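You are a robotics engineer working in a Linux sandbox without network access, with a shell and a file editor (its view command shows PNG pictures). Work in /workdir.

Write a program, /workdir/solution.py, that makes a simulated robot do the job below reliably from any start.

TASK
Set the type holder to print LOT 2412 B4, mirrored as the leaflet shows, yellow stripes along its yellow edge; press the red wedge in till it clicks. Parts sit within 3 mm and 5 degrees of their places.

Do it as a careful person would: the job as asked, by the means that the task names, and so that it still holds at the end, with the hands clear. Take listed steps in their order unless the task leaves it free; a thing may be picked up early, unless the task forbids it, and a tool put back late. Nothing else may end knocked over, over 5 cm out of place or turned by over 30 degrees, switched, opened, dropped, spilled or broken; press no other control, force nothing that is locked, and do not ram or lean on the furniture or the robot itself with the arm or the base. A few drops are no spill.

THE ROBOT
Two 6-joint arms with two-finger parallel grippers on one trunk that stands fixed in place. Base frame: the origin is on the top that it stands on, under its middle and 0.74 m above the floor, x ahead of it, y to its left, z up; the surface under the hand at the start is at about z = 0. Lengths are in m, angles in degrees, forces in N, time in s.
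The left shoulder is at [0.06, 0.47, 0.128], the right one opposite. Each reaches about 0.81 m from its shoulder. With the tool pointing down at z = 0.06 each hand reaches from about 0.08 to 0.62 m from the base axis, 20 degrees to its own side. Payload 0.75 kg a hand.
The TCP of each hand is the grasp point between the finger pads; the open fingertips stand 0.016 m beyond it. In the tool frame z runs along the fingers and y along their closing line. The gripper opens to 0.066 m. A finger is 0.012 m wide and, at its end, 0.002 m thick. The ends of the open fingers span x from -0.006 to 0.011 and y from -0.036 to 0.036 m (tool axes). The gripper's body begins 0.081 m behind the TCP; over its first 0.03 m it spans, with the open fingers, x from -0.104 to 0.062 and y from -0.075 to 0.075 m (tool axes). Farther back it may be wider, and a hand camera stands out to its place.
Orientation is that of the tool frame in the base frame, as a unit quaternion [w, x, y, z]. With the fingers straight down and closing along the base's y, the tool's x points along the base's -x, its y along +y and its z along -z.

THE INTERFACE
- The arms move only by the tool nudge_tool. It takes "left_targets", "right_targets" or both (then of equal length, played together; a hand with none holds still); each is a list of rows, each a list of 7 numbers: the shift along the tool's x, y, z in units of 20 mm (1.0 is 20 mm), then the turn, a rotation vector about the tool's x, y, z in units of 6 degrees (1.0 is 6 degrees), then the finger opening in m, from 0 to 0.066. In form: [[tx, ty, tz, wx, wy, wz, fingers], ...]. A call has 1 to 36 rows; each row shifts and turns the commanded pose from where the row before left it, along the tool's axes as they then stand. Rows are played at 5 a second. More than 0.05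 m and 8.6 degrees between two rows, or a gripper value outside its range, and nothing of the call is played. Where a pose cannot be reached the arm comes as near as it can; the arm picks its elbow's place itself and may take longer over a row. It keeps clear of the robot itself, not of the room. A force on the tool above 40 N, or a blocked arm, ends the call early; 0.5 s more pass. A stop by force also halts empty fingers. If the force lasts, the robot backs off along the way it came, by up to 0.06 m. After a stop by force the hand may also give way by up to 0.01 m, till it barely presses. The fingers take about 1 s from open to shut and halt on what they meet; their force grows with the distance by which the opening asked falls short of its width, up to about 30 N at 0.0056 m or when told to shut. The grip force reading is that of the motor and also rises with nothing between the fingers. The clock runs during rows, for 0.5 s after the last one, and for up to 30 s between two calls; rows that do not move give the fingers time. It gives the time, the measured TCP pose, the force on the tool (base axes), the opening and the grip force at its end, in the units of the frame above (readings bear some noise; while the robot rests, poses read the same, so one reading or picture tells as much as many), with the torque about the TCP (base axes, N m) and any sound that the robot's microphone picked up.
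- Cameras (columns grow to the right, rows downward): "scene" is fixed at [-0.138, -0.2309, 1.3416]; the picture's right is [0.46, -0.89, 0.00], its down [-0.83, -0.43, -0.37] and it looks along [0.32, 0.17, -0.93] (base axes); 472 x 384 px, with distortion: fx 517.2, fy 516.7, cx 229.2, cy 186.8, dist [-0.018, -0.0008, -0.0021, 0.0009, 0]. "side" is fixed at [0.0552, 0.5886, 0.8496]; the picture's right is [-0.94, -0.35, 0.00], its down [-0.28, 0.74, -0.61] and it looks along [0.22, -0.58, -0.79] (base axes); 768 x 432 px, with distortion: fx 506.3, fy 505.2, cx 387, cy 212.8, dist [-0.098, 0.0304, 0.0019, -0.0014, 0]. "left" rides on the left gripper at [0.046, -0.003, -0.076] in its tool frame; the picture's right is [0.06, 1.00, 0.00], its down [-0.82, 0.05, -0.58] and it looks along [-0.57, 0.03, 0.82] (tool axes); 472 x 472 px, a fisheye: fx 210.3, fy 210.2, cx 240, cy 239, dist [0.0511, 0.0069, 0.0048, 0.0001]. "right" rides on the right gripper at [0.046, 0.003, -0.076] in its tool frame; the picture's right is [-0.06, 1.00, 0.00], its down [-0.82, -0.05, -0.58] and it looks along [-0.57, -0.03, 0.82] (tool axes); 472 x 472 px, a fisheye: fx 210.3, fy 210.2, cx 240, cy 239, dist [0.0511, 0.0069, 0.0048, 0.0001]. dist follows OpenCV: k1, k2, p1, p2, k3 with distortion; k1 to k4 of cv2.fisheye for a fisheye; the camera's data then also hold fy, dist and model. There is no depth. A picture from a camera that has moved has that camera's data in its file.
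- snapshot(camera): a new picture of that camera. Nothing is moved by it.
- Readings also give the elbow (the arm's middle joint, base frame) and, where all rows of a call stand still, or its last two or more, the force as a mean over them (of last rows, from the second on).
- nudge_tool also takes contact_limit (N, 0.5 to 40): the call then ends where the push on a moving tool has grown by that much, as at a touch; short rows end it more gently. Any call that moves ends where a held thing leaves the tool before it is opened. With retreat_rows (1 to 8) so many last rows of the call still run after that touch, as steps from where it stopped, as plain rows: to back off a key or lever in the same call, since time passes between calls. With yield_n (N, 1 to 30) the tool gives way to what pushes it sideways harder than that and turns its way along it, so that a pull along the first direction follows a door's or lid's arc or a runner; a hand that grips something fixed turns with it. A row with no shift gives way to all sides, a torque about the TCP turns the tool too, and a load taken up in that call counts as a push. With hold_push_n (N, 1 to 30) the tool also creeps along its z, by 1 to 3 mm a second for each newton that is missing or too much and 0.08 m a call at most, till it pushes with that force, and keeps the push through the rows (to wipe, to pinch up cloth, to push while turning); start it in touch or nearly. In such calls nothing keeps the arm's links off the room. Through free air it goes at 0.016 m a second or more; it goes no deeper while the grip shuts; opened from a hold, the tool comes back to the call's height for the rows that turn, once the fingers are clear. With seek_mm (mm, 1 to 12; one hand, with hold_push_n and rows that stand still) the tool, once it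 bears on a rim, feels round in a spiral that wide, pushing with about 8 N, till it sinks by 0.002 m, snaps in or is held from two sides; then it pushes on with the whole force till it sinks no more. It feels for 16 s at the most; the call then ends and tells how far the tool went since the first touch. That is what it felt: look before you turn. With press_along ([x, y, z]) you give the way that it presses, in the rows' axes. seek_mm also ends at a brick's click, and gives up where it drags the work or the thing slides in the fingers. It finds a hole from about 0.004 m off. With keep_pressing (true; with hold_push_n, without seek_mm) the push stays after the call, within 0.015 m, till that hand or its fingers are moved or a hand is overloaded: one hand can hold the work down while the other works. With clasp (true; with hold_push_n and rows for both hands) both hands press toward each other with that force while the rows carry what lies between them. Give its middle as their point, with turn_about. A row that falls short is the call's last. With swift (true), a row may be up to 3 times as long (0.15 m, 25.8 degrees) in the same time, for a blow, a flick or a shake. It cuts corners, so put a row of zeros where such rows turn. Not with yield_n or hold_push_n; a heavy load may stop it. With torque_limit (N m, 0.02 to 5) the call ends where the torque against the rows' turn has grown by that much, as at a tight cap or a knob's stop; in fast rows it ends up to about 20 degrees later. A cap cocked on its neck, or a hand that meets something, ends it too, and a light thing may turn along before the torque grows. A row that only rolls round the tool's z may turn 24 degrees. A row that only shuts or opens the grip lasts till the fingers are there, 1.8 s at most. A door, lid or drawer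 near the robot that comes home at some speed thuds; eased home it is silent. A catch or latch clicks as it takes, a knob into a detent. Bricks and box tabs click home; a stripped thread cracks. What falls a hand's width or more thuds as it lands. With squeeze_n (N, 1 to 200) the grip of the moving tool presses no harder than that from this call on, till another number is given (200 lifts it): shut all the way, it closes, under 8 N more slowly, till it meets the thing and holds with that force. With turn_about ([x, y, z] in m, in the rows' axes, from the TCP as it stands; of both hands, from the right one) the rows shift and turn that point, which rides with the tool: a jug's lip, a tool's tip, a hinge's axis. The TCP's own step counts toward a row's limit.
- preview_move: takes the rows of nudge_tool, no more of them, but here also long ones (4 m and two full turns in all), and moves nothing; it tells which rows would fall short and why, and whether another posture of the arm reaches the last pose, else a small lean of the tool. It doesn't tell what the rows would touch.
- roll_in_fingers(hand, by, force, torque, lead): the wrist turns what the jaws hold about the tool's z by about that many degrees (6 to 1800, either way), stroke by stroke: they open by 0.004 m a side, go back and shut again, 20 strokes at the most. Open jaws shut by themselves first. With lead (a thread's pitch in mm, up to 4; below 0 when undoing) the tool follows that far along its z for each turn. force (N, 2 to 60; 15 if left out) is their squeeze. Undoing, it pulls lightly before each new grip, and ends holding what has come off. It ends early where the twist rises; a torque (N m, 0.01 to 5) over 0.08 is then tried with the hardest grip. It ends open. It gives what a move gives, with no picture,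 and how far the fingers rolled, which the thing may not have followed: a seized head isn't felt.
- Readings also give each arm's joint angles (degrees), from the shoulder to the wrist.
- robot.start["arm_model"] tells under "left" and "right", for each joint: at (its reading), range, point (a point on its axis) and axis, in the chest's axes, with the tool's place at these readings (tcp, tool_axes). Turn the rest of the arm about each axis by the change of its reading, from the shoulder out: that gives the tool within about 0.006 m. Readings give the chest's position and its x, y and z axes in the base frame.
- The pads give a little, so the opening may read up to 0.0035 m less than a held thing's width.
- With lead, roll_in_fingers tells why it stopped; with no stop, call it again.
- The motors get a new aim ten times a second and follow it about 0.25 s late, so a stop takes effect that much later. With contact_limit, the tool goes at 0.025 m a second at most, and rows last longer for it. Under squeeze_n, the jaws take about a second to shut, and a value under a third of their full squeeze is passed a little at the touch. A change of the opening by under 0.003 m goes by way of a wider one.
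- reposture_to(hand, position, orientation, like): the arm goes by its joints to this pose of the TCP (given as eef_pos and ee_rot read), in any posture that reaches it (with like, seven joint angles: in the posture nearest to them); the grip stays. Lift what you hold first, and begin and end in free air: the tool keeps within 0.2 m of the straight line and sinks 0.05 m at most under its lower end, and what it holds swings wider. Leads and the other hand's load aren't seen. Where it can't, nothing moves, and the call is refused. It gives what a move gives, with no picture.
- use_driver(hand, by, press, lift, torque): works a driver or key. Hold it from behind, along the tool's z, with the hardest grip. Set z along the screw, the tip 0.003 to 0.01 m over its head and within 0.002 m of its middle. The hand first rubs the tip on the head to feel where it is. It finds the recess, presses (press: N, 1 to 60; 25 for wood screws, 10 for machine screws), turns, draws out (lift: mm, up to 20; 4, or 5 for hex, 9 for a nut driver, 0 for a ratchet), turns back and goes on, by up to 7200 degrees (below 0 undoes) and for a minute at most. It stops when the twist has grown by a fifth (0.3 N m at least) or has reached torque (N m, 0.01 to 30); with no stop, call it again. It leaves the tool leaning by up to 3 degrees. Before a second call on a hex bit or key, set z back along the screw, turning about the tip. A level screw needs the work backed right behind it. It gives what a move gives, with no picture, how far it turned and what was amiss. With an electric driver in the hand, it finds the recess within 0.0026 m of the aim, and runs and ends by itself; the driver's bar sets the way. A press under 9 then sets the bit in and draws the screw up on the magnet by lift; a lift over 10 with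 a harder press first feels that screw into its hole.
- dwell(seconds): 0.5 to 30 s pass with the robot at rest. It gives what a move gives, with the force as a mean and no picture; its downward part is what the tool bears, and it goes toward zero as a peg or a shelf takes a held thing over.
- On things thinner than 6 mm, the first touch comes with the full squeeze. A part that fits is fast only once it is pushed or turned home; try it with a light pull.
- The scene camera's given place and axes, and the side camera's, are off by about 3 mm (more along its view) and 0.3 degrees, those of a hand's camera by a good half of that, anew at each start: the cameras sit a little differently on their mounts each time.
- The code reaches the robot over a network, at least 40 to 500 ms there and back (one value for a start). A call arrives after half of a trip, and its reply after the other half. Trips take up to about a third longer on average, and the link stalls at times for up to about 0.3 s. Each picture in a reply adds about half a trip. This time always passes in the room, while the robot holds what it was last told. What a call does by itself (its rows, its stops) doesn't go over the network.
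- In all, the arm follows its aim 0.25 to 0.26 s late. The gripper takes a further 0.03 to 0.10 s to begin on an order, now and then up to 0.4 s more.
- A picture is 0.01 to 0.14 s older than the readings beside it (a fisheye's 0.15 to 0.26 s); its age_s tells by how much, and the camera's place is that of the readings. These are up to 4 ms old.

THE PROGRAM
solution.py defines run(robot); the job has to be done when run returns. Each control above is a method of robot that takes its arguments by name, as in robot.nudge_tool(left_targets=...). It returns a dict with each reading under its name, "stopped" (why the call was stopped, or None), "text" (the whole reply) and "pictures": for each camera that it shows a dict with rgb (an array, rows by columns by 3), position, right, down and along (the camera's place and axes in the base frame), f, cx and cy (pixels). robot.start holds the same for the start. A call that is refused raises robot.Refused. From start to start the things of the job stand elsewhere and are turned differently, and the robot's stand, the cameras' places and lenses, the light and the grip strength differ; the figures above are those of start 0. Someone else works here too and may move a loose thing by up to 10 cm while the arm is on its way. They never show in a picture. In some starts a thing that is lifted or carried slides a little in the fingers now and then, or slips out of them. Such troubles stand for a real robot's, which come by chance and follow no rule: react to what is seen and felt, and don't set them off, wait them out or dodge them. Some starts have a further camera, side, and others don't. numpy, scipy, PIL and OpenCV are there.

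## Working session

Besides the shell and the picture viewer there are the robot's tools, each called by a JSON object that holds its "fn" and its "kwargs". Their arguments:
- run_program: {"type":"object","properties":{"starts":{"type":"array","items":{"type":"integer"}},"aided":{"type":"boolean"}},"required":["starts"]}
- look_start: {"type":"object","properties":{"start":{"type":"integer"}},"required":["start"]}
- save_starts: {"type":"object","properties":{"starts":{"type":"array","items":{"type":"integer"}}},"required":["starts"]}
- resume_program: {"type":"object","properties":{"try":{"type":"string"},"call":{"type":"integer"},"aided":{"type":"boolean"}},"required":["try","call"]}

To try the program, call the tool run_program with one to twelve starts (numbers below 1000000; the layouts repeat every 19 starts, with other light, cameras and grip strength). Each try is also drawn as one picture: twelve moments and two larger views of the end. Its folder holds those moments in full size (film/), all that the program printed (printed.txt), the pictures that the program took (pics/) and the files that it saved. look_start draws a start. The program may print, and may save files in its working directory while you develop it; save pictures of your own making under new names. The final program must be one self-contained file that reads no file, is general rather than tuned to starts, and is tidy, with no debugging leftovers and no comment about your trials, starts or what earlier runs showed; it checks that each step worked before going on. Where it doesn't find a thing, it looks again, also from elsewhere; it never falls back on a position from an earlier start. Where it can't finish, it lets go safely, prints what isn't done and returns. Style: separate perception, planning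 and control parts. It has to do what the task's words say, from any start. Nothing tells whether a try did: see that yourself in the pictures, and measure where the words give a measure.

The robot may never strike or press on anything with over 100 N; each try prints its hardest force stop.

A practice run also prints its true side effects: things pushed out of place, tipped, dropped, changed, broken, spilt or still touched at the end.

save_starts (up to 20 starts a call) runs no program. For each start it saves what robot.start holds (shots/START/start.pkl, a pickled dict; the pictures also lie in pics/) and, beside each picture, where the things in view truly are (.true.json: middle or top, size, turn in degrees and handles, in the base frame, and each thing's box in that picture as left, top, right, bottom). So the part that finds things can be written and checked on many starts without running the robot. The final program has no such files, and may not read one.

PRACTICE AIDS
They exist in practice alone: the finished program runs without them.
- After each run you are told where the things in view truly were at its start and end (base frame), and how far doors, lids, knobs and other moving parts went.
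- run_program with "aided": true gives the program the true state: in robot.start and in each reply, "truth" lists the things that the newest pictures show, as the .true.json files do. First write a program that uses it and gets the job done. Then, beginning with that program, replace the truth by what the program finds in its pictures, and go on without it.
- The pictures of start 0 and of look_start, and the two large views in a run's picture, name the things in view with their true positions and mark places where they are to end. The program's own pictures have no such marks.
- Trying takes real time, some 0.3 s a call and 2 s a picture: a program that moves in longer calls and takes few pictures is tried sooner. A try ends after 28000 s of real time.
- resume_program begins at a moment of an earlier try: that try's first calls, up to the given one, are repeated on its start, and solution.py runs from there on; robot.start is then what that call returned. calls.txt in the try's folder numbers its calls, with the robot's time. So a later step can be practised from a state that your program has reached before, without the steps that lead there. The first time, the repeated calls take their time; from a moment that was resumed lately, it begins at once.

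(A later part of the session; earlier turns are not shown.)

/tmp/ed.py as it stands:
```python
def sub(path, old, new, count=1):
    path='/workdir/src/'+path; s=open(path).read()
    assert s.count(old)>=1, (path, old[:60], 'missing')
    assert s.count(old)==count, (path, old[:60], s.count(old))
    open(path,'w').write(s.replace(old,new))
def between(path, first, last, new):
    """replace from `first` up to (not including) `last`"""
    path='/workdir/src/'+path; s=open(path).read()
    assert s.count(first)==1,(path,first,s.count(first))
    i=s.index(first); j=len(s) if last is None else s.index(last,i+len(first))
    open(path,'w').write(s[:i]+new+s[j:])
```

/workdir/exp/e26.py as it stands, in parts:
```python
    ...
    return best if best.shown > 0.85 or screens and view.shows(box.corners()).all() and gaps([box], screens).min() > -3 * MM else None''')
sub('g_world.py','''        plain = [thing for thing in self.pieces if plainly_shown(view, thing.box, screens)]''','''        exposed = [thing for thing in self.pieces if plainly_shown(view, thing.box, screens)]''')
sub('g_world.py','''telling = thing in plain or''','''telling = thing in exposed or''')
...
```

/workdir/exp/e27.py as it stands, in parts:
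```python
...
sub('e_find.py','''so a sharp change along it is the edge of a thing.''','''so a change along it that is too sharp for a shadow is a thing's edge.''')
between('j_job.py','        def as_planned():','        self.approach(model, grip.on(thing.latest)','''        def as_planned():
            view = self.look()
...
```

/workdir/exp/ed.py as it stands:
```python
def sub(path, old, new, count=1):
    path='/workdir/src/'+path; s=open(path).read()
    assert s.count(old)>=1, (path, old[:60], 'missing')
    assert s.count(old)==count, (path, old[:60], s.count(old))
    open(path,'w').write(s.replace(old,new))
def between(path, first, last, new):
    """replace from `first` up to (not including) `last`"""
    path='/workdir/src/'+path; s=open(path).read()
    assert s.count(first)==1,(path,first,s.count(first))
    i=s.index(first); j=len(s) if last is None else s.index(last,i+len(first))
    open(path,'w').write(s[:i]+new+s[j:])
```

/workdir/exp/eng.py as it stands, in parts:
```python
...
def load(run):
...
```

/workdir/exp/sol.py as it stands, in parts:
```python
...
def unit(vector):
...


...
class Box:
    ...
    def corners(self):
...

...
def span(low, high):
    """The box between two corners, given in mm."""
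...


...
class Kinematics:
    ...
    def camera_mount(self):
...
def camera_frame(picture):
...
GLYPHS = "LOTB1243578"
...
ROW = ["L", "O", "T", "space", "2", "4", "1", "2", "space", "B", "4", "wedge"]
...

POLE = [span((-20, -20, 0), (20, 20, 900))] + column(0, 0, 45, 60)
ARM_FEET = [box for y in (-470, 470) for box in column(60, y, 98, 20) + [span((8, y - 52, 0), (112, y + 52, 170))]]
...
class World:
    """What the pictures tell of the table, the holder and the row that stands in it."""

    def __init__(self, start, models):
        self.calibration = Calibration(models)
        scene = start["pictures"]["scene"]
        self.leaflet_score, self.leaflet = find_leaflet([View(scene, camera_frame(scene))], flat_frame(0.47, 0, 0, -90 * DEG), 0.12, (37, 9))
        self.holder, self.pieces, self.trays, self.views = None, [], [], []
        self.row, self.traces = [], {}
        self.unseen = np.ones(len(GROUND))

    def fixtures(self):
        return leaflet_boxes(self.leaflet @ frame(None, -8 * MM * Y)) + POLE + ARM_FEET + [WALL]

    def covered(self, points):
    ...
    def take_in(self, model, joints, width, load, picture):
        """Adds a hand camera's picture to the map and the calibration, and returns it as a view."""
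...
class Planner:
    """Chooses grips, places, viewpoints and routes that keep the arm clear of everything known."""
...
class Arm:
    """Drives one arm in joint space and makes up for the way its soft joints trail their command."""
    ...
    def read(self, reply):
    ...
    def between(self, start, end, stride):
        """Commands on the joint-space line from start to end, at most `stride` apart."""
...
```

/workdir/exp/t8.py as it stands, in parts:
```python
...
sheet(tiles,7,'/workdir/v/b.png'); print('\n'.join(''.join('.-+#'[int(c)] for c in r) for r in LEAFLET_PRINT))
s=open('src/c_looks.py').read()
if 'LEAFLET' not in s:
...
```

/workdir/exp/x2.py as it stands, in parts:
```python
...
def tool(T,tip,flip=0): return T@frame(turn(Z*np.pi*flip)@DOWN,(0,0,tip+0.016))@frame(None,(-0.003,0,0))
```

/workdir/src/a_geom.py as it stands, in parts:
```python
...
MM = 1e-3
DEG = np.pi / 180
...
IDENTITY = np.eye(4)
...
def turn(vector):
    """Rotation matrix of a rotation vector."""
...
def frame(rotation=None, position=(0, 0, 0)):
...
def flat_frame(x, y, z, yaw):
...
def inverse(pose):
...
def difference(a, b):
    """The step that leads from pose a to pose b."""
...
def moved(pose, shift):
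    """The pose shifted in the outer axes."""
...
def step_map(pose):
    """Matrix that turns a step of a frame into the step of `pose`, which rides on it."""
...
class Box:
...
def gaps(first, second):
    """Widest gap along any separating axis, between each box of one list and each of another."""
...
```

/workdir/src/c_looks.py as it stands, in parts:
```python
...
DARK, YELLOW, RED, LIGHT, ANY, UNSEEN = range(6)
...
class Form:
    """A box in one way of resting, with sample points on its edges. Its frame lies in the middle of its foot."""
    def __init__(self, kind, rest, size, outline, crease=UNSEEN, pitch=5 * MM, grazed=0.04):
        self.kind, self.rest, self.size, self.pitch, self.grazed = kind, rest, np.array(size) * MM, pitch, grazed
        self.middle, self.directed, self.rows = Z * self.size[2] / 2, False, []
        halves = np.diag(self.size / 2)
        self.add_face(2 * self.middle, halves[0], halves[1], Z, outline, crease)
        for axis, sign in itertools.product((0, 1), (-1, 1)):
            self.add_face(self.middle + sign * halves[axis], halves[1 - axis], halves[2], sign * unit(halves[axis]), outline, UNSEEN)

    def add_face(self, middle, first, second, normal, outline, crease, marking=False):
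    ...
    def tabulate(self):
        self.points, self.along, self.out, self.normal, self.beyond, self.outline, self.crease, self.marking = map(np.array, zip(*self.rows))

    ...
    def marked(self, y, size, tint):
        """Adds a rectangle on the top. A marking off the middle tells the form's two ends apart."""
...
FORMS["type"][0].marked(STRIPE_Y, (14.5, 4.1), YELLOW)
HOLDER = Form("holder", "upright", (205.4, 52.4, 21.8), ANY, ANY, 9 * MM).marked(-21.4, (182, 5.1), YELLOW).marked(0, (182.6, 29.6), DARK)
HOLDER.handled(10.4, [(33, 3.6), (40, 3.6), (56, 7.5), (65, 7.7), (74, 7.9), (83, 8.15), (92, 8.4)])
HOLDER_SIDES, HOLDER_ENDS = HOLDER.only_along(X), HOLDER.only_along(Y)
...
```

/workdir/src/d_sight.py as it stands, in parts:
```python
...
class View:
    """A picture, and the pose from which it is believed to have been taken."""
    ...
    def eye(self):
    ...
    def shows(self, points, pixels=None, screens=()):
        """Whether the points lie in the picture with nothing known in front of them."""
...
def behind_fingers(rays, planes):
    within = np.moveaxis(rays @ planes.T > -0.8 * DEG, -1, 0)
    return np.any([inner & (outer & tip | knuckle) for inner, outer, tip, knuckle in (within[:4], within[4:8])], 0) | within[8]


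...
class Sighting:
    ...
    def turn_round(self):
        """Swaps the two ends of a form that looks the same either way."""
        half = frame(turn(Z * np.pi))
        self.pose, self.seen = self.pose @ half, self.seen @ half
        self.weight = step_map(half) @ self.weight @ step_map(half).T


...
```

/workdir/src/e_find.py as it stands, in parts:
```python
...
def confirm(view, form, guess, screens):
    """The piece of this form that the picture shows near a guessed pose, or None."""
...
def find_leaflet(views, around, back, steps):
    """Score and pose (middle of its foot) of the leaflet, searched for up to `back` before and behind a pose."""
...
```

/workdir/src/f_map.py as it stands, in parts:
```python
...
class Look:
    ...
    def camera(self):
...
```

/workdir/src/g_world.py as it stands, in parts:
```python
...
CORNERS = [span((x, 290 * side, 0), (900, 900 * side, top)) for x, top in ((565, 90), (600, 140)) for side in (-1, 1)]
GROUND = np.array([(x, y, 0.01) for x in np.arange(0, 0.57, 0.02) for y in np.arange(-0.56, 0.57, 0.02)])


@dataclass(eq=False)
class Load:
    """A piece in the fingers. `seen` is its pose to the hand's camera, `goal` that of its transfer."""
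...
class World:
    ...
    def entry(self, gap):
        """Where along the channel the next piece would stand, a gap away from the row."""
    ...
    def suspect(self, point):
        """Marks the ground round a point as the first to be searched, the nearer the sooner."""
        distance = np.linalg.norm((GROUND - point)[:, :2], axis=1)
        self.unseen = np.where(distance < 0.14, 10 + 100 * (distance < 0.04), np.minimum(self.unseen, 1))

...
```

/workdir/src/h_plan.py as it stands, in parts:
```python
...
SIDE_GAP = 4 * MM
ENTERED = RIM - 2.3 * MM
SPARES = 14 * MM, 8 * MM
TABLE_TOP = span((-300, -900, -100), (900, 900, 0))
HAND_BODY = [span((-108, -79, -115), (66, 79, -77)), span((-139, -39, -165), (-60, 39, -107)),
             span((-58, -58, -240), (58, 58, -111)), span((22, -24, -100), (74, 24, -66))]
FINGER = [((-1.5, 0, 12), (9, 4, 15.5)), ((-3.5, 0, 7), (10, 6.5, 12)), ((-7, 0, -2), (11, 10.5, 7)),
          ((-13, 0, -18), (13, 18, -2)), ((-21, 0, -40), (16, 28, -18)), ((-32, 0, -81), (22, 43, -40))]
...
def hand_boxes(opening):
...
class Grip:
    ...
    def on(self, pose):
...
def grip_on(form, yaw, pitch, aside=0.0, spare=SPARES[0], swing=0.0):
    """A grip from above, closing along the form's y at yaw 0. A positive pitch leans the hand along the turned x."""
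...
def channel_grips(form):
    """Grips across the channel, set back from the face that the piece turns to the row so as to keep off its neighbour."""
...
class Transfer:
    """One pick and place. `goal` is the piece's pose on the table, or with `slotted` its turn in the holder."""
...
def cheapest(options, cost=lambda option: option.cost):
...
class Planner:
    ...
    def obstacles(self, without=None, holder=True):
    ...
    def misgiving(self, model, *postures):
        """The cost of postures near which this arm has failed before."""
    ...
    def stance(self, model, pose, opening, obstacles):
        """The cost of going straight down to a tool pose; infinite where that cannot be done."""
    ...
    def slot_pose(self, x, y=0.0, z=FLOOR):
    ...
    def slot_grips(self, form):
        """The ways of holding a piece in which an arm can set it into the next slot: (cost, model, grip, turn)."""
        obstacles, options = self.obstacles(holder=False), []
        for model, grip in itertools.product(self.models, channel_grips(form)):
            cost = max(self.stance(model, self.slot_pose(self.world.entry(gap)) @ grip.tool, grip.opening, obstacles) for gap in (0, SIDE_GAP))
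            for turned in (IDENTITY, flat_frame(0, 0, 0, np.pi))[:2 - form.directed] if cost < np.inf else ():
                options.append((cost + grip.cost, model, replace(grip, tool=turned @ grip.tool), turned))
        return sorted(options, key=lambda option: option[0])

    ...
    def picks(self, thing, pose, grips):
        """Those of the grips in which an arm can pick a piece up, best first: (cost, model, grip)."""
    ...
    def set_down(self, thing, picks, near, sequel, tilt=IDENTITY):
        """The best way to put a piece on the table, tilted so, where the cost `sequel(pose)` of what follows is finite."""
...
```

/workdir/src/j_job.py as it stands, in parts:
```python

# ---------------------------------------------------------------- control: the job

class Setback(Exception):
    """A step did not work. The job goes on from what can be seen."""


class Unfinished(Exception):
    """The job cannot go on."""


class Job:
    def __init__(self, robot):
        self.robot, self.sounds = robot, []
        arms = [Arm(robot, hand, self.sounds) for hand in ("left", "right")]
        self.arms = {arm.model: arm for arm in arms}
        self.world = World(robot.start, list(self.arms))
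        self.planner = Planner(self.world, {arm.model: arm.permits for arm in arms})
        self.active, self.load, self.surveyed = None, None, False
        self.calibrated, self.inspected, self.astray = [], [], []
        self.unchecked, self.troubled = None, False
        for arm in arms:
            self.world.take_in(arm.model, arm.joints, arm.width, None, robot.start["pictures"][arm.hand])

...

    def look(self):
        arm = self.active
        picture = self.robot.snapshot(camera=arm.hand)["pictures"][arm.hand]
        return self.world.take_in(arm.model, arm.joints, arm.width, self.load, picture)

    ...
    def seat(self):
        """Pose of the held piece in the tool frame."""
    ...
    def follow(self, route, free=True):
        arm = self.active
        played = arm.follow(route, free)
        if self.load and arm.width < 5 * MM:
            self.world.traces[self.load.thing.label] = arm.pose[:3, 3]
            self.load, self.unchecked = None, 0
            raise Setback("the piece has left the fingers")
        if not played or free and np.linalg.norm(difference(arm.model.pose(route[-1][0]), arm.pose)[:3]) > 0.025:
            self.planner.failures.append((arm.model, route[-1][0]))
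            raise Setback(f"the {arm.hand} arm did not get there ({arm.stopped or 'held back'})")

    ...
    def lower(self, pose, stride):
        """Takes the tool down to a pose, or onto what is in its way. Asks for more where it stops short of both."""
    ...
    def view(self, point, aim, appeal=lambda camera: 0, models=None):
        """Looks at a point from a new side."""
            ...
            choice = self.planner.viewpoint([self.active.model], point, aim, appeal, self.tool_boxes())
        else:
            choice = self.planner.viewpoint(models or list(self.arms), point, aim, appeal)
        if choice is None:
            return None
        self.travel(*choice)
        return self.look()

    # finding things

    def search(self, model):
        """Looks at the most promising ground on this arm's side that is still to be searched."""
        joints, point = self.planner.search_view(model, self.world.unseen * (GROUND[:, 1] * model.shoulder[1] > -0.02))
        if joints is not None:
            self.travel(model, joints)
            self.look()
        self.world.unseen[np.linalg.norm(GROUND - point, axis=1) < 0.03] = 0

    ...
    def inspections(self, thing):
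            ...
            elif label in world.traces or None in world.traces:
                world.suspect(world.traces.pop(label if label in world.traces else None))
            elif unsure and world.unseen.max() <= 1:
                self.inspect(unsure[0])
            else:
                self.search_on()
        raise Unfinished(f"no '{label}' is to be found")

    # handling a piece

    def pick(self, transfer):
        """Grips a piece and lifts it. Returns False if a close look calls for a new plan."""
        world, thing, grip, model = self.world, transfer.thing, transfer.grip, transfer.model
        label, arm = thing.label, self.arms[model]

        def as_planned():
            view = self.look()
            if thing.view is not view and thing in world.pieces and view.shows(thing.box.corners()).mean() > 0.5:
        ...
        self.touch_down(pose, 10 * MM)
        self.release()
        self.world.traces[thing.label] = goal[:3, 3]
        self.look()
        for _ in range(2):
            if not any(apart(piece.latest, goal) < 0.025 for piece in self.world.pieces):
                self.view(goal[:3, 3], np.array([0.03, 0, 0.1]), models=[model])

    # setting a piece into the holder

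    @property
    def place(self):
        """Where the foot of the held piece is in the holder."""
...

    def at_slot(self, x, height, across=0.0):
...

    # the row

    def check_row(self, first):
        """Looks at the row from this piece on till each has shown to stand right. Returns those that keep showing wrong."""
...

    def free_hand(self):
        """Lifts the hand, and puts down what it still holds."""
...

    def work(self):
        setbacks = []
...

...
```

```bash
cd /workdir; cat src/a_geom.py src/b_arm.py
```

```text
import copy
import itertools
import math
import re
from dataclasses import dataclass, field, replace

import cv2
import numpy as np
from scipy.spatial.transform import Rotation

MM = 1e-3
DEG = np.pi / 180
X, Y, Z = np.eye(3)
IDENTITY = np.eye(4)


# ---------------------------------------------------------------- geometry

def turn(vector):
    """Rotation matrix of a rotation vector."""
    return cv2.Rodrigues(np.asarray(vector, float))[0]


def turn_vector(matrix):
    """Rotation vector of a rotation matrix."""
    (a, b, c), (d, e, f), (g, h, i) = matrix.tolist()
    sine, cosine = math.hypot(h - f, c - g, d - b) / 2, (a + e + i - 1) / 2
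    if cosine < -0.9:
        return Rotation.from_matrix(matrix).as_rotvec()
    return np.array([h - f, c - g, d - b]) * (math.atan2(sine, cosine) / max(2 * sine, 1e-12))


def frame(rotation=None, position=(0, 0, 0)):
    pose = IDENTITY.copy()
    if rotation is not None:
        pose[:3, :3] = rotation
    pose[:3, 3] = position
    return pose


def flat_frame(x, y, z, yaw):
    return frame(turn(Z * yaw), (x, y, z))


def inverse(pose):
    return frame(pose[:3, :3].T, -pose[:3, :3].T @ pose[:3, 3])


def apply(pose, points):
    return np.asarray(points) @ pose[:3, :3].T + pose[:3, 3]


def stepped(pose, step):
    """The pose shifted (first three numbers) and turned (last three) in its own axes."""
    return pose @ frame(turn(step[3:]), step[:3])


def difference(a, b):
    """The step that leads from pose a to pose b."""
    d = inverse(a) @ b
    return np.concatenate([d[:3, 3], turn_vector(d[:3, :3])])


def moved(pose, shift):
    """The pose shifted in the outer axes."""
    return frame(pose[:3, :3], pose[:3, 3] + shift)


def skew(v):
    return np.array([[0, -v[2], v[1]], [v[2], 0, -v[0]], [-v[1], v[0], 0]])


def step_map(pose):
    """Matrix that turns a step of a frame into the step of `pose`, which rides on it."""
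    matrix = np.zeros((6, 6))
    matrix[:3, :3] = matrix[3:, 3:] = pose[:3, :3].T
    matrix[:3, 3:] = -pose[:3, :3].T @ skew(pose[:3, 3])
    return matrix


def wrap(angle):
    return (angle + np.pi) % (2 * np.pi) - np.pi


def heading(vector):
    return np.arctan2(vector[1], vector[0])


def unit(vector):
    return vector / np.maximum(np.linalg.norm(vector, axis=-1, keepdims=True), 1e-12)


def apart(a, b):
    """Level distance between two poses."""
    return math.hypot(a[0, 3] - b[0, 3], a[1, 3] - b[1, 3])


def spread(shift, angle):
    """Covariance of a step, from its deviations in mm and degrees."""
    return np.diag(np.r_[np.ones(3) * shift * MM, np.ones(3) * angle * DEG] ** 2)


@dataclass
class Box:
    pose: np.ndarray
    half: np.ndarray

    def holds(self, points, margin=0.0):
        return (np.abs(apply(inverse(self.pose), points)) <= self.half + margin).all(-1)

    def hides(self, eye, points, margin=0.0):
        """Whether the lines from the eye to the points pass through the box."""
        back = inverse(self.pose)
        start = apply(back, eye)
        way = apply(back, points) - start
        way[np.abs(way) < 1e-9] = 1e-9
        reach = np.sign(way) * (self.half + margin)
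        enter, leave = ((-reach - start) / way).max(-1), ((reach - start) / way).min(-1)
        return (enter < leave) & (enter < 1) & (leave > 0)

    def corners(self):
        return apply(self.pose, np.array(list(itertools.product((-1, 1), repeat=3))) * self.half)

    def placed(self, pose):
        return Box(pose @ self.pose, self.half)


def span(low, high):
    """The box between two corners, given in mm."""
    low, high = np.array(low) * MM, np.array(high) * MM
    return Box(frame(None, (low + high) / 2), np.abs(high - low) / 2)


def column(x, y, radius, top):
    """Boxes that together fill an upright eight-sided column, given in mm."""
    slab = span((-radius, -0.42 * radius, 0), (radius, 0.42 * radius, top))
    return [slab.placed(flat_frame(x * MM, y * MM, 0, k * np.pi / 4)) for k in range(4)]


def gaps(first, second):
    """Widest gap along any separating axis, between each box of one list and each of another."""
    a, b = np.array([box.pose for box in first])[:, None], np.array([box.pose for box in second])[None]
    own, other = np.broadcast_arrays(a[..., :3, :3].swapaxes(-1, -2), b[..., :3, :3].swapaxes(-1, -2))
    crossed = np.cross(own[..., :, None, :], other[..., None, :, :]).reshape(len(first), len(second), 9, 3)
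    axes = np.concatenate([own, other, unit(crossed)], 2)
    extent = np.abs(axes @ own.swapaxes(-1, -2)) @ np.array([box.half for box in first])[:, None, :, None] \
        + np.abs(axes @ other.swapaxes(-1, -2)) @ np.array([box.half for box in second])[None, :, :, None]
    gap = np.abs(axes @ (a - b)[..., :3, 3:]) - extent
    return np.where(extent > 1e-6, gap, -np.inf).max((2, 3))


# ---------------------------------------------------------------- arm model

PAD = np.array([3.5, 0, 12]) * MM


class Kinematics:
    """An arm's nominal chain, and the errors by which the real arm departs from it.

    The errors are six joint offsets, a step of the arm's foot and a step of the hand camera on its mount.
    `mend` corrects what they left unexplained in the newest picture.
    """

    ERROR_SPREAD = np.r_[[2.5 * DEG] * 6, [6 * MM] * 3, [1 * DEG] * 3, [2 * MM] * 3, [0.25 * DEG] * 3]
    UPPER_ARM, FOREARM, HAND, ELBOW_CRANK = 0.306, 0.3, 0.2, 11.3 * DEG

    def __init__(self, start, hand):
        model, chest, used = start["arm_model"][hand], np.array(start["chest position"]), [0, 1, 3, 4, 5, 6]
        self.home = np.radians(model["at"])[used]
        self.limits = np.radians(model["range"])[used]
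        self.points = np.array(model["point"])[used] + chest
        self.axes = unit(np.array(model["axis"])[used])
        self.shoulder = self.points[1]
        self.tool = frame(Rotation.from_matrix(np.array(model["tool_axes"]).T).as_matrix(), model["tcp"] + chest)
        self.mount = inverse(self.tool) @ camera_frame(start["pictures"][hand])
        self.errors, self.mend = np.zeros(18), IDENTITY

    def chain(self, joints):
        """The nominal tool pose, and a point and an axis for each joint."""
        link, points, axes = np.eye(4), [], []
        for point, axis, angle in zip(self.points, self.axes, joints - self.home):
            points.append(apply(link, point))
            axes.append(link[:3, :3] @ axis)
            rotation = turn(axis * angle)
            link = link @ frame(rotation, point - rotation @ point)
        return link @ self.tool, np.array(points), np.array(axes)

    def nominal(self, joints):
        return self.chain(joints)[0]

    def jacobian(self, joints):
        """Shift and turn of the tool in base axes for each joint."""
        pose, points, axes = self.chain(joints)
        return np.vstack([np.cross(axes, pose[:3, 3] - points).T, axes.T])

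    def nominal_joints(self, pose, joints):
        """The joint angles near the given ones for a nominal tool pose, or None."""
        joints = np.array(joints, float)
        for _ in range(25):
            now, points, axes = self.chain(joints)
            miss = np.r_[pose[:3, 3] - now[:3, 3], self.HAND * turn_vector(pose[:3, :3] @ now[:3, :3].T)]
            if np.linalg.norm(miss) < 1e-5:
                return joints
            slope = np.vstack([np.cross(axes, now[:3, 3] - points).T, self.HAND * axes.T])
            step = np.linalg.solve(slope.T @ slope + 1e-6 * np.eye(6), slope.T @ miss)
            joints += step * min(1, 0.4 / np.abs(step).max())
        return None

    def foot(self):
        rotation = turn(self.errors[9:12])
        return frame(rotation, self.points[0] - rotation @ self.points[0] + self.errors[6:9])

    def camera_mount(self):
        return stepped(self.mount, self.errors[12:])

    def pose(self, joints):
        """Where the tool truly is at these joint readings."""
        return self.mend @ self.foot() @ self.nominal(joints + self.errors[:6])

    def elbow(self, joints):
        return apply(self.foot(), self.chain(joints + self.errors[:6])[1][2])

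    def camera(self, joints):
        """Where the camera truly is, and the step that each error gives it."""
        tool, points, axes = self.chain(joints + self.errors[:6])
        camera = tool @ self.camera_mount()
        pivots, axes = np.vstack([points, [self.points[0]] * 3]), np.vstack([axes, np.eye(3)])
        turns = np.hstack([np.cross(axes, camera[:3, 3] - pivots) @ camera[:3, :3], axes @ camera[:3, :3]])
        shifts = np.hstack([camera[:3, :3], np.zeros((3, 3))])
        return self.foot() @ camera, np.vstack([turns[:6], shifts, turns[6:], np.eye(6)]).T

    def joints_for(self, pose):
        """The joint readings at which the tool truly has this pose, elbow up, or None."""
        pose = inverse(self.mend @ self.foot()) @ pose
        wrist = apply(pose, -self.HAND * Z) - self.shoulder
        span = np.linalg.norm(wrist)
        if not 0.12 < span < 0.597:
            return None
        a, b, sign = self.UPPER_ARM, self.FOREARM, self.axes[0, 2]
        lean = np.arctan2(np.hypot(*wrist[:2]), wrist[2]) - np.arccos((a * a + span * span - b * b) / (2 * a * span))
        bend = np.pi - np.arccos((a * a + b * b - span * span) / (2 * a * b))
        roll = wrap(heading(wrist) - heading(pose[:3, 1]) + np.pi / 2)
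        seed = [sign * heading(wrist), lean - self.ELBOW_CRANK, bend + self.ELBOW_CRANK, 0, np.pi - lean - bend, sign * roll]
        joints = self.nominal_joints(pose, seed)
        if joints is None:
            return None
        joints = wrap(joints - self.errors[:6])
        inside = (joints > self.limits[:, 0] + 4 * DEG) & (joints < self.limits[:, 1] - 4 * DEG)
        return joints if inside.all() and joints[4] > 12 * DEG else None


def camera_frame(picture):
    axes = np.array([picture["right"], picture["down"], picture["along"]]).T
    return frame(Rotation.from_matrix(axes).as_matrix(), picture["position"])
```

```bash
cd /workdir; cat > exp/e28.py <<'E'
from ed import *
J='j_job.py'
sub(J,'control: the job\n','control: moving and looking\n')
between(J,'class Job:','    def look(self):','''class Hands:
    """Both arms, of which one works at a time while the other is parked."""

    def __init__(self, robot):
        self.robot, self.sounds = robot, []
        arms = [Arm(robot, hand, self.sounds) for hand in ("left", "right")]
        self.arms = {arm.model: arm for arm in arms}
        self.world = World(robot.start, list(self.arms))
        self.planner = Planner(self.world, {arm.model: arm.permits for arm in arms})
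        self.active, self.load = None, None
        for arm in arms:
            self.world.take_in(arm.model, arm.joints, arm.width, None, robot.start["pictures"][arm.hand])

    @property
    def locked(self):
        """Whether the wedge has clicked in, and has not come out since."""
        return self.sounds[-1:] == ["snap"]

''')
sub(J,'''            self.load, self.unchecked = None, 0
''','''            self.load, self.world.unchecked = None, 0
''')
sub(J,'''    # finding things
''','''
# ---------------------------------------------------------------- control: searching

class Searcher(Hands):
    """Takes the hand cameras round the table till a thing is found."""

    def __init__(self, robot):
        super().__init__(robot)
        self.surveyed, self.calibrated, self.inspected = False, [], []
''')
sub(J,'''    # handling a piece
''','''
# ---------------------------------------------------------------- control: handling a piece

class Handler(Searcher):
    """Picks pieces up and puts them down on the table."""
''')
s=open('/workdir/src/'+J).read()
i=s.index('    def free_hand(self):'); j=s.index('    def work(self):'); fh=s[i:j]; s=s[:i]+s[j:]
s=s.replace('''    # setting a piece into the holder
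''',fh+'''
# ---------------------------------------------------------------- control: setting a piece

class Setter(Handler):
    """Sets the held piece into the holder, by sight and by feel."""
''')
s=s.replace('''    # the row
''','''
# ---------------------------------------------------------------- control: the job

class Job(Setter):
    """Sets the row piece by piece, checks it as it grows, and mends what has gone wrong."""

    def __init__(self, robot):
        super().__init__(robot)
        self.astray, self.troubled = [], False
''')
s=s.replace('self.unchecked','self.world.unchecked').replace('''        self.world.unchecked = max(len(world.row) - 1, 0)''','''        world.unchecked = max(len(world.row) - 1, 0)''').replace('self.world.unchecked = 0 if ROW','world.unchecked = 0 if ROW').replace('self.check_row(self.world.unchecked)','self.check_row(world.unchecked)').replace('self.world.unchecked, self.troubled = None, False','world.unchecked, self.troubled = None, False')
open('/workdir/src/'+J,'w').write(s)
sub('g_world.py','''        self.row, self.traces = [], {}''','''        self.row, self.unchecked, self.traces = [], None, {}''')
sub('g_world.py','''    """What the pictures tell of the table, the holder and the row that stands in it."""
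''','''    """What the pictures tell of the table, the holder and the row that stands in it.

    `row` holds the places of the set pieces along the holder, of which those from index `unchecked` on are due for a check.
    `traces` tells where pieces were lost from sight, and `unseen` how urgently each point of the ground is to be searched.
    """
''')
sub('g_world.py','''POLE = [span(''','''# Room that the arms keep out of: the robot's own stand, the back of the table and its far corners.
POLE = [span(''')
sub('a_geom.py','import copy\n','''"""Sets the type holder to print LOT 2412 B4, and locks the row with the red wedge.

Perception fits boxes to the hand cameras' pictures, reads the glyphs and calibrates the arms on what they see.
Planning chooses grips, places, viewpoints and routes. Control carries them out and checks each step.

A piece's frame lies in the middle of its foot, with x across its face and y from the stripe to the glyph's head.
The holder's frame lies under the middle of its channel, with the row starting at +x and the yellow edge at -y.
"""

import copy
''')
E
cd exp; python3 e28.py; cd ..; python3 build.py none; awk 'length>132{print FILENAME":"FNR": "length}' src/*.py | tr '\n' ' '; python3 -m pyflakes exp/sol.py 2>&1 | head; grep -n "unchecked" src/j_job.py
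```

```text
2339 lines
src/c_looks.py:84: 133 src/c_looks.py:96: 141 src/c_looks.py:146: 138 src/d_sight.py:73: 133 src/d_sight.py:151: 140 src/e_find.py:70: 136 src/e_find.py:139: 134 src/e_find.py:240: 136 src/g_world.py:36: 141 src/h_plan.py:20: 134 src/h_plan.py:45: 137 src/h_plan.py:139: 143 src/h_plan.py:181: 133 src/h_plan.py:185: 135 src/h_plan.py:202: 149 src/h_plan.py:237: 151 src/h_plan.py:256: 141 src/i_arm.py:37: 138 src/j_job.py:42: 133 src/j_job.py:199: 134 src/j_job.py:231: 147 src/j_job.py:273: 134 src/j_job.py:327: 135 src/j_job.py:423: 133 src/j_job.py:521: 146 
python3.13: No module named pyflakes
49:            self.load, self.world.unchecked = None, 0
372:        world.unchecked = max(len(world.row) - 1, 0)
384:                world.unchecked = 0 if ROW[len(world.row) + 1:] == ["wedge"] else len(world.row)
462:        """Checks the unchecked part of the row and the channel beyond it, and takes out what does not belong there."""
465:            wrong = self.check_row(world.unchecked)
470:            world.unchecked = max(len(world.row) - 1, 0)
476:        world.unchecked, self.troubled = None, False
481:        if self.world.unchecked is not None:
```

```bash
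cd /workdir; cat > exp/e29.py <<'E'
from ed import *
sub('c_looks.py','''        self.points, self.along, self.out, self.normal, self.beyond, self.outline, self.crease, self.marking = map(np.array, zip(*self.rows))''','''        columns = map(np.array, zip(*self.rows))
        self.points, self.along, self.out, self.normal, self.beyond, self.outline, self.crease, self.marking = columns''')
sub('c_looks.py','''            self.add_face(self.middle + sign * halves[axis], halves[1 - axis], halves[2], sign * unit(halves[axis]), outline, UNSEEN)''','''            out = sign * halves[axis]
            self.add_face(self.middle + out, halves[1 - axis], halves[2], unit(out), outline, UNSEEN)''')
sub('c_looks.py','''HOLDER = Form("holder", "upright", (205.4, 52.4, 21.8), ANY, ANY, 9 * MM).marked(-21.4, (182, 5.1), YELLOW).marked(0, (182.6, 29.6), DARK)''','''HOLDER = Form("holder", "upright", (205.4, 52.4, 21.8), ANY, ANY, 9 * MM)
HOLDER.marked(-21.4, (182, 5.1), YELLOW).marked(0, (182.6, 29.6), DARK)''')
sub('d_sight.py','''    return np.any([inner & (outer & tip | knuckle) for inner, outer, tip, knuckle in (within[:4], within[4:8])], 0) | within[8]''','''    left, right = (inner & (outer & tip | knuckle) for inner, outer, tip, knuckle in (within[:4], within[4:8]))
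    return left | right | within[8]''') if 0 else None
E
cd exp; python3 e29.py; cd ..; awk 'length>130{print FILENAME":"FNR": "$0}' src/*.py
```

```text
src/d_sight.py:73:     corners = np.array([(-1, 0, 15), (-24.8, 6.3, -53), (8.5, 0, 15.5), (12.5, 17, -17), (20, 20, -35), (20, 60, -35), (0, 20, -40)])
src/d_sight.py:151:     strokes = cv2.morphologyEx(tints[..., :2] * np.float32([-1, 1]), cv2.MORPH_TOPHAT, cv2.getStructuringElement(cv2.MORPH_ELLIPSE, (9, 9)))
src/e_find.py:70:         genuine = even and light[-1] < (0.95 if bluer else 0.75) * ground[0] and (bluer or yellow[-1] < 0.12) and sighting.weakest > 0.2
src/e_find.py:134:                 found += [confirm(view, form, guess @ flat_frame(0, 0, 0, yaw), screens) for yaw in (0, np.pi)[:1 + form.directed]]
src/e_find.py:139:     return best if best.shown > 0.85 or screens and view.shows(box.corners()).all() and gaps([box], screens).min() > -3 * MM else None
src/e_find.py:231:     cues = [np.clip((np.median(yellow[known]) - yellow) / 0.12, -0.5, 1), np.clip(np.log(np.median(light[known]) / light), 0, 0.6),
src/e_find.py:240:         score = sum(cv2.filter2D(cue, -1, inner / inner.sum() - (outer - inner) / (outer - inner).sum(), borderType=cv2.BORDER_CONSTANT)
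src/e_find.py:283:     return sighting if sighting and sighting.support > 0.4 and sighting.marked in (True, None) and sighting.weakest > 0.15 else None
src/g_world.py:36:         self.leaflet_score, self.leaflet = find_leaflet([View(scene, camera_frame(scene))], flat_frame(0.47, 0, 0, -90 * DEG), 0.12, (37, 9))
src/h_plan.py:20:     return HAND_BODY + [span((low + aside) * (1, side, 1), (high + aside) * (1, side, 1)) for low, high in FINGER for side in (-1, 1)]
src/h_plan.py:45:     tips = {"type": 11, "space": 10, "wedge": 14}[form.kind] * MM if form.rest == "upright" else max(3.5 * MM, form.size[2] / 2 - 4 * MM)
src/h_plan.py:101:         forearm = Box(frame(np.array([along, level, np.cross(along, level)]).T, (elbow + wrist) / 2), np.array([0.15, 0.04, 0.04]))
src/h_plan.py:139:             cost = max(self.stance(model, self.slot_pose(self.world.entry(gap)) @ grip.tool, grip.opening, obstacles) for gap in (0, SIDE_GAP))
src/h_plan.py:174:             grips = [grip_on(form, yaw, pitch, 0.2 * form.size * turn(Z * yaw)[:, 0], 9 * MM, swing) for yaw, pitch, swing in askew]
src/h_plan.py:181:         spots = spots[(np.hypot(spots[:, 0], spots[:, 1]) > 0.15) & (np.hypot(spots[:, 0] - 0.06, np.abs(spots[:, 1]) - 0.47) > 0.2)]
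src/h_plan.py:185:         cost += 0.15 * np.array([self.world.unseen[np.linalg.norm((GROUND - spot)[:, :2], axis=1) < 0.03].max() > 0 for spot in spots])
src/h_plan.py:202:                 ways = [Transfer(model, thing, grip, pose @ tilt, False, cost + self.stance(model, pose @ tilt @ grip.tool, grip.opening, obstacles))
src/h_plan.py:237:                     options.append(self.set_down(thing, [(cost + (79 - angle) / 5, model, grip)], near, lambda spot: 0, frame(turn(-Y * angle * DEG))))
src/h_plan.py:256:                 options.append((2 * familiar + lean + 0.25 * abs(joints[5]) + self.misgiving(model, joints) - appeal(camera), model, joints))
src/i_arm.py:37:         return {self.hand + "_targets": [(step[:3] / 0.02).tolist() + (step[3:] / (6 * DEG)).tolist() + [self.opening] for step in steps]}
src/j_job.py:42:         return hand_boxes(max(self.active.width, self.active.opening)) + ([self.load.thing.form.box(self.seat)] if self.load else [])
src/j_job.py:184:             self.view(point, np.array([-0.05, 0, 0.075]), lambda camera: 6 * abs(unit(camera[:3, 3] - point) @ thing.latest[:3, 0]))
src/j_job.py:199:             unsure = [thing for thing in world.pieces if thing.reading is not None and label in GLYPHS and not self.inspections(thing)
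src/j_job.py:231:             return thing.label == label and self.planner.stance(model, grip.on(thing.latest), grip.opening, self.planner.obstacles(thing)) < np.inf
src/j_job.py:256:         self.load = Load(thing, inverse(model.camera_mount()) @ frame(grip.tool[:3, :3].T, seat[:3, 3] * (1, 0, 1)), transfer.goal)
src/j_job.py:273:         if gaps([room], obstacles[1:]).min() < 0 or self.planner.stance(model, pose, self.active.width + 8 * MM, obstacles) == np.inf:
src/j_job.py:327:         return world.holder.misses == 0 and np.abs(difference(before, world.holder.latest) / np.repeat([6 * MM, 6 * DEG], 3)).max() < 1
src/j_job.py:423:         """Looks along the empty part of the channel, then from right over what shows there. Returns its place and reach, or None."""
src/j_job.py:521:                     self.lower(moved(self.active.pose, -Z * self.load.thing.form.box(self.active.pose @ self.seat).corners()[:, 2].min()), 4 * MM)
```

```bash
cd /workdir; cat > exp/e30.py <<'E'
from ed import *
sub('d_sight.py','''(12.5, 17, -17), (20, 20, -35), (20, 60, -35), (0, 20, -40)])''','''(12.5, 17, -17),
                        (20, 20, -35), (20, 60, -35), (0, 20, -40)])''')
sub('d_sight.py','''    strokes = cv2.morphologyEx(tints[..., :2] * np.float32([-1, 1]), cv2.MORPH_TOPHAT, cv2.getStructuringElement(cv2.MORPH_ELLIPSE, (9, 9)))''',
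'''    disc = cv2.getStructuringElement(cv2.MORPH_ELLIPSE, (9, 9))
    strokes = cv2.morphologyEx(tints[..., :2] * np.float32([-1, 1]), cv2.MORPH_TOPHAT, disc)''')
sub('e_find.py','''        genuine = even and light[-1] < (0.95 if bluer else 0.75) * ground[0] and (bluer or yellow[-1] < 0.12) and sighting.weakest > 0.2''',
'''        grey = light[-1] < (0.95 if bluer else 0.75) * ground[0] and (bluer or yellow[-1] < 0.12)
        genuine = even and grey and sighting.weakest > 0.2''')
sub('e_find.py','''                found += [confirm(view, form, guess @ flat_frame(0, 0, 0, yaw), screens) for yaw in (0, np.pi)[:1 + form.directed]]''',
'''                found += [confirm(view, form, guess @ turned, screens) for turned in (IDENTITY, HALF_TURN)[:1 + form.directed]]''')
sub('e_find.py','''    return best if best.shown > 0.85 or screens and view.shows(box.corners()).all() and gaps([box], screens).min() > -3 * MM else None''',
'''    beside_screen = screens and view.shows(box.corners()).all() and gaps([box], screens).min() > -3 * MM
    return best if best.shown > 0.85 or beside_screen else None''')
sub('e_find.py','''-0.5, 1), np.clip(np.log(np.median(light[known]) / light), 0, 0.6),''','''-0.5, 1),
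            np.clip(np.log(np.median(light[known]) / light), 0, 0.6),''')
sub('e_find.py','''        score = sum(cv2.filter2D(cue, -1, inner / inner.sum() - (outer - inner) / (outer - inner).sum(), borderType=cv2.BORDER_CONSTANT)
                    for cue, inner, outer in zip(cues, masks[::2], masks[1::2]))''','''        kernels = [inner / inner.sum() - (outer - inner) / (outer - inner).sum() for inner, outer in zip(masks[::2], masks[1::2])]
        score = sum(cv2.filter2D(cue, -1, kernel, borderType=cv2.BORDER_CONSTANT) for cue, kernel in zip(cues, kernels))''')
sub('e_find.py','''    return sighting if sighting and sighting.support > 0.4 and sighting.marked in (True, None) and sighting.weakest > 0.15 else None''',
'''    clear = sighting and sighting.support > 0.4 and sighting.marked in (True, None) and sighting.weakest > 0.15
    return sighting if clear else None''')
sub('g_world.py','''        self.leaflet_score, self.leaflet = find_leaflet([View(scene, camera_frame(scene))], flat_frame(0.47, 0, 0, -90 * DEG), 0.12, (37, 9))''',
'''        self.leaflet_score, self.leaflet = find_leaflet([View(scene, camera_frame(scene))], FAR_SIDE, 0.12, (37, 9))''')
sub('g_world.py','''GROUND = np.array(''','''
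FAR_SIDE = flat_frame(0.47, 0, 0, -90 * DEG)
GROUND = np.array(''')
sub('a_geom.py','''IDENTITY = np.eye(4)
''','''IDENTITY, HALF_TURN = np.eye(4), np.diag([-1.0, -1.0, 1.0, 1.0])
''')
sub('d_sight.py','''        half = frame(turn(Z * np.pi))
        self.pose, self.seen = self.pose @ half, self.seen @ half
        self.weight = step_map(half) @ self.weight @ step_map(half).T''','''        self.pose, self.seen = self.pose @ HALF_TURN, self.seen @ HALF_TURN
        self.weight = step_map(HALF_TURN) @ self.weight @ step_map(HALF_TURN).T''')
H='h_plan.py'
sub(H,'(IDENTITY, flat_frame(0, 0, 0, np.pi))[:2','(IDENTITY, HALF_TURN)[:2')
sub(H,'''    return HAND_BODY + [span((low + aside) * (1, side, 1), (high + aside) * (1, side, 1)) for low, high in FINGER for side in (-1, 1)]''',
'''    sides = (1, -1, 1), (1, 1, 1)
    return HAND_BODY + [span((low + aside) * side, (high + aside) * side) for low, high in FINGER for side in sides]''')
sub(H,'''    tips = {"type": 11, "space": 10, "wedge": 14}[form.kind] * MM if form.rest == "upright" else max(3.5 * MM, form.size[2] / 2 - 4 * MM)''',
'''    tips = TIP_HEIGHTS[form.kind] if form.rest == "upright" else max(3.5 * MM, form.size[2] / 2 - 4 * MM)''')
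sub(H,'''SPARES = 14 * MM, 8 * MM
''','''SPARES = 14 * MM, 8 * MM
TIP_HEIGHTS = {"type": 11 * MM, "space": 10 * MM, "wedge": 14 * MM}
''')
sub(H,'''        forearm = Box(frame(np.array([along, level, np.cross(along, level)]).T, (elbow + wrist) / 2), np.array([0.15, 0.04, 0.04]))''',
'''        axes = np.array([along, level, np.cross(along, level)]).T
        forearm = Box(frame(axes, (elbow + wrist) / 2), np.array([0.15, 0.04, 0.04]))''')
sub(H,'''        obstacles, options = self.obstacles(holder=False), []
        for model, grip in itertools.product(self.models, channel_grips(form)):
            cost = max(self.stance(model, self.slot_pose(self.world.entry(gap)) @ grip.tool, grip.opening, obstacles) for gap in (0, SIDE_GAP))''',
'''        obstacles, options = self.obstacles(holder=False), []
        poses = [self.slot_pose(self.world.entry(gap)) for gap in (0, SIDE_GAP)]
        for model, grip in itertools.product(self.models, channel_grips(form)):
            cost = max(self.stance(model, pose @ grip.tool, grip.opening, obstacles) for pose in poses)''')
sub(H,'''            grips = [grip_on(form, yaw, pitch, 0.2 * form.size * turn(Z * yaw)[:, 0], 9 * MM, swing) for yaw, pitch, swing in askew]''',
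'''            grips = [grip_on(form, yaw, pitch, 0.2 * form.size * turn(Z * yaw)[:, 0], 9 * MM, swing)
                     for yaw, pitch, swing in askew]''')
sub(H,'''        spots = spots[(np.hypot(spots[:, 0], spots[:, 1]) > 0.15) & (np.hypot(spots[:, 0] - 0.06, np.abs(spots[:, 1]) - 0.47) > 0.2)]''',
'''        x, y, _ = spots.T
        spots = spots[(np.hypot(x, y) > 0.15) & (np.hypot(x - 0.06, np.abs(y) - 0.47) > 0.2)]''')
sub(H,'''        cost += 0.15 * np.array([self.world.unseen[np.linalg.norm((GROUND - spot)[:, :2], axis=1) < 0.03].max() > 0 for spot in spots])''',
'''        cost += 0.15 * np.array([self.world.unseen[ground_distance(spot) < 0.03].any() for spot in spots])''')
sub('g_world.py','''@dataclass(eq=False)
class Load:''','''def ground_distance(point):
    return np.linalg.norm((GROUND - point)[:, :2], axis=1)


@dataclass(eq=False)
class Load:''')
sub('g_world.py','''        distance = np.linalg.norm((GROUND - point)[:, :2], axis=1)
        self.unseen''','''        distance = ground_distance(point)
        self.unseen''')
sub('j_job.py','''np.linalg.norm(GROUND - point, axis=1) < 0.03''','''ground_distance(point) < 0.03''')
sub(H,'''                ways = [Transfer(model, thing, grip, pose @ tilt, False, cost + self.stance(model, pose @ tilt @ grip.tool, grip.opening, obstacles))
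                        for cost, model, grip in picks[:3]]
                way = cheapest(ways)''','''                way = cheapest(Transfer(model, thing, grip, pose @ tilt, False,
                                        cost + self.stance(model, pose @ tilt @ grip.tool, grip.opening, obstacles))
                               for cost, model, grip in picks[:3])''')
sub(H,'''                    options.append(self.set_down(thing, [(cost + (79 - angle) / 5, model, grip)], near, lambda spot: 0, frame(turn(-Y * angle * DEG))))''',
'''                    pick = cost + (79 - angle) / 5, model, grip
                    options.append(self.set_down(thing, [pick], near, lambda spot: 0, frame(turn(-Y * angle * DEG))))''')
sub(H,'''                options.append((2 * familiar + lean + 0.25 * abs(joints[5]) + self.misgiving(model, joints) - appeal(camera), model, joints))''',
'''                cost = 2 * familiar + lean + 0.25 * abs(joints[5]) + self.misgiving(model, joints) - appeal(camera)
                options.append((cost, model, joints))''')
sub('i_arm.py','''        return {self.hand + "_targets": [(step[:3] / 0.02).tolist() + (step[3:] / (6 * DEG)).tolist() + [self.opening] for step in steps]}''',
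'''        return {self.hand + "_targets": [(step / np.repeat([0.02, 6 * DEG], 3)).tolist() + [self.opening] for step in steps]}''')
J='j_job.py'
sub(J,'''        return hand_boxes(max(self.active.width, self.active.opening)) + ([self.load.thing.form.box(self.seat)] if self.load else [])''',
'''        held = [self.load.thing.form.box(self.seat)] if self.load else []
        return hand_boxes(max(self.active.width, self.active.opening)) + held''')
sub(J,'''            self.view(point, np.array([-0.05, 0, 0.075]), lambda camera: 6 * abs(unit(camera[:3, 3] - point) @ thing.latest[:3, 0]))''',
'''            front = thing.latest[:3, 0]
            self.view(point, np.array([-0.05, 0, 0.075]), lambda camera: 6 * abs(unit(camera[:3, 3] - point) @ front))''')
sub(J,'''            unsure = [thing for thing in world.pieces if thing.reading is not None and label in GLYPHS and not self.inspections(thing)
                      and thing.reading[GLYPHS.index(label)] > 0.8 * thing.reading.max()]''','''            unsure = [thing for thing in world.pieces if thing.resembles(label) and not self.inspections(thing)]''')
sub('f_map.py','''    @property
    def box(self):''','''    def resembles(self, label):
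        return self.reading is not None and label in GLYPHS and self.reading[GLYPHS.index(label)] > 0.8 * self.reading.max()

    @property
    def box(self):''')
sub(J,'''            return thing.label == label and self.planner.stance(model, grip.on(thing.latest), grip.opening, self.planner.obstacles(thing)) < np.inf''',
'''            cost = self.planner.stance(model, grip.on(thing.latest), grip.opening, self.planner.obstacles(thing))
            return thing.label == label and cost < np.inf''')
sub(J,'''        self.load = Load(thing, inverse(model.camera_mount()) @ frame(grip.tool[:3, :3].T, seat[:3, 3] * (1, 0, 1)), transfer.goal)''',
'''        squared = frame(grip.tool[:3, :3].T, seat[:3, 3] * (1, 0, 1))
        self.load = Load(thing, inverse(model.camera_mount()) @ squared, transfer.goal)''')
sub(J,'''        if gaps([room], obstacles[1:]).min() < 0 or self.planner.stance(model, pose, self.active.width + 8 * MM, obstacles) == np.inf:''',
'''        cost = self.planner.stance(model, pose, self.active.width + 8 * MM, obstacles)
        if gaps([room], obstacles[1:]).min() < 0 or cost == np.inf:''')
sub(J,'''        return world.holder.misses == 0 and np.abs(difference(before, world.holder.latest) / np.repeat([6 * MM, 6 * DEG], 3)).max() < 1''',
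'''        shift = np.abs(difference(before, world.holder.latest))
        return world.holder.misses == 0 and (shift < np.repeat([6 * MM, 6 * DEG], 3)).all()''')
sub(J,'''"""Looks along the empty part of the channel, then from right over what shows there. Returns its place and reach, or None."""''',
'''"""Looks along the empty channel, then from right over what shows there. Returns its place and reach, or None."""''')
sub(J,'''                    self.lower(moved(self.active.pose, -Z * self.load.thing.form.box(self.active.pose @ self.seat).corners()[:, 2].min()), 4 * MM)''',
'''                    height = self.load.thing.form.box(self.active.pose @ self.seat).corners()[:, 2].min()
                    self.lower(moved(self.active.pose, -Z * height), 4 * MM)''')
E
cd exp; python3 e30.py; cd ..; python3 build.py none; awk 'length>130{print FILENAME":"FNR": "$0}' src/*.py; cat exp/smoke.py | head -30; cat exp/dry.py | head -20
```

```text
2370 lines
# smoke test of the current build against an old log: smoke.py RUN [maxpics]; follows the log while the calls match
import sys; sys.path.insert(0,'/workdir/exp')
import harness as Hn,io
Hn.OUT=open('/tmp/smoke.txt','w')
Hn.run(Hn.Replay(Hn.readlog(f'/workdir/runs/{sys.argv[1]}/log.pkl')),write=False,maxpics=int(sys.argv[2]) if len(sys.argv)>2 else 999)
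# dry run of the start-up on saved starts (no motion)
import sys; sys.path.insert(0,'/workdir/exp')
import harness as Hn,pickle,time
S=Hn.S
for i in map(int,sys.argv[1:]):
    class R: start=pickle.load(open(f'/workdir/shots/{i}/start.pkl','rb'))
    t=time.time(); job=S.Job(R); w=job.world; print(i,round(time.time()-t,1),w.holder and Hn.where(w.holder.latest),Hn.listing(w),[round(v.doubt[1]/S.DEG,2) for v in w.views])
    for m in job.arms:
        t=time.time(); c=job.planner.viewpoint([m],w.holder.latest[:3,3],S.np.array((0.03,0,0.15))); q,p=job.planner.search_view(m,w.unseen*(S.GROUND[:,1]*m.shoulder[1]>-.02)); print('  ',c and c[1]/S.DEG,p,q if q is None else q/S.DEG,round(time.time()-t,1))
```

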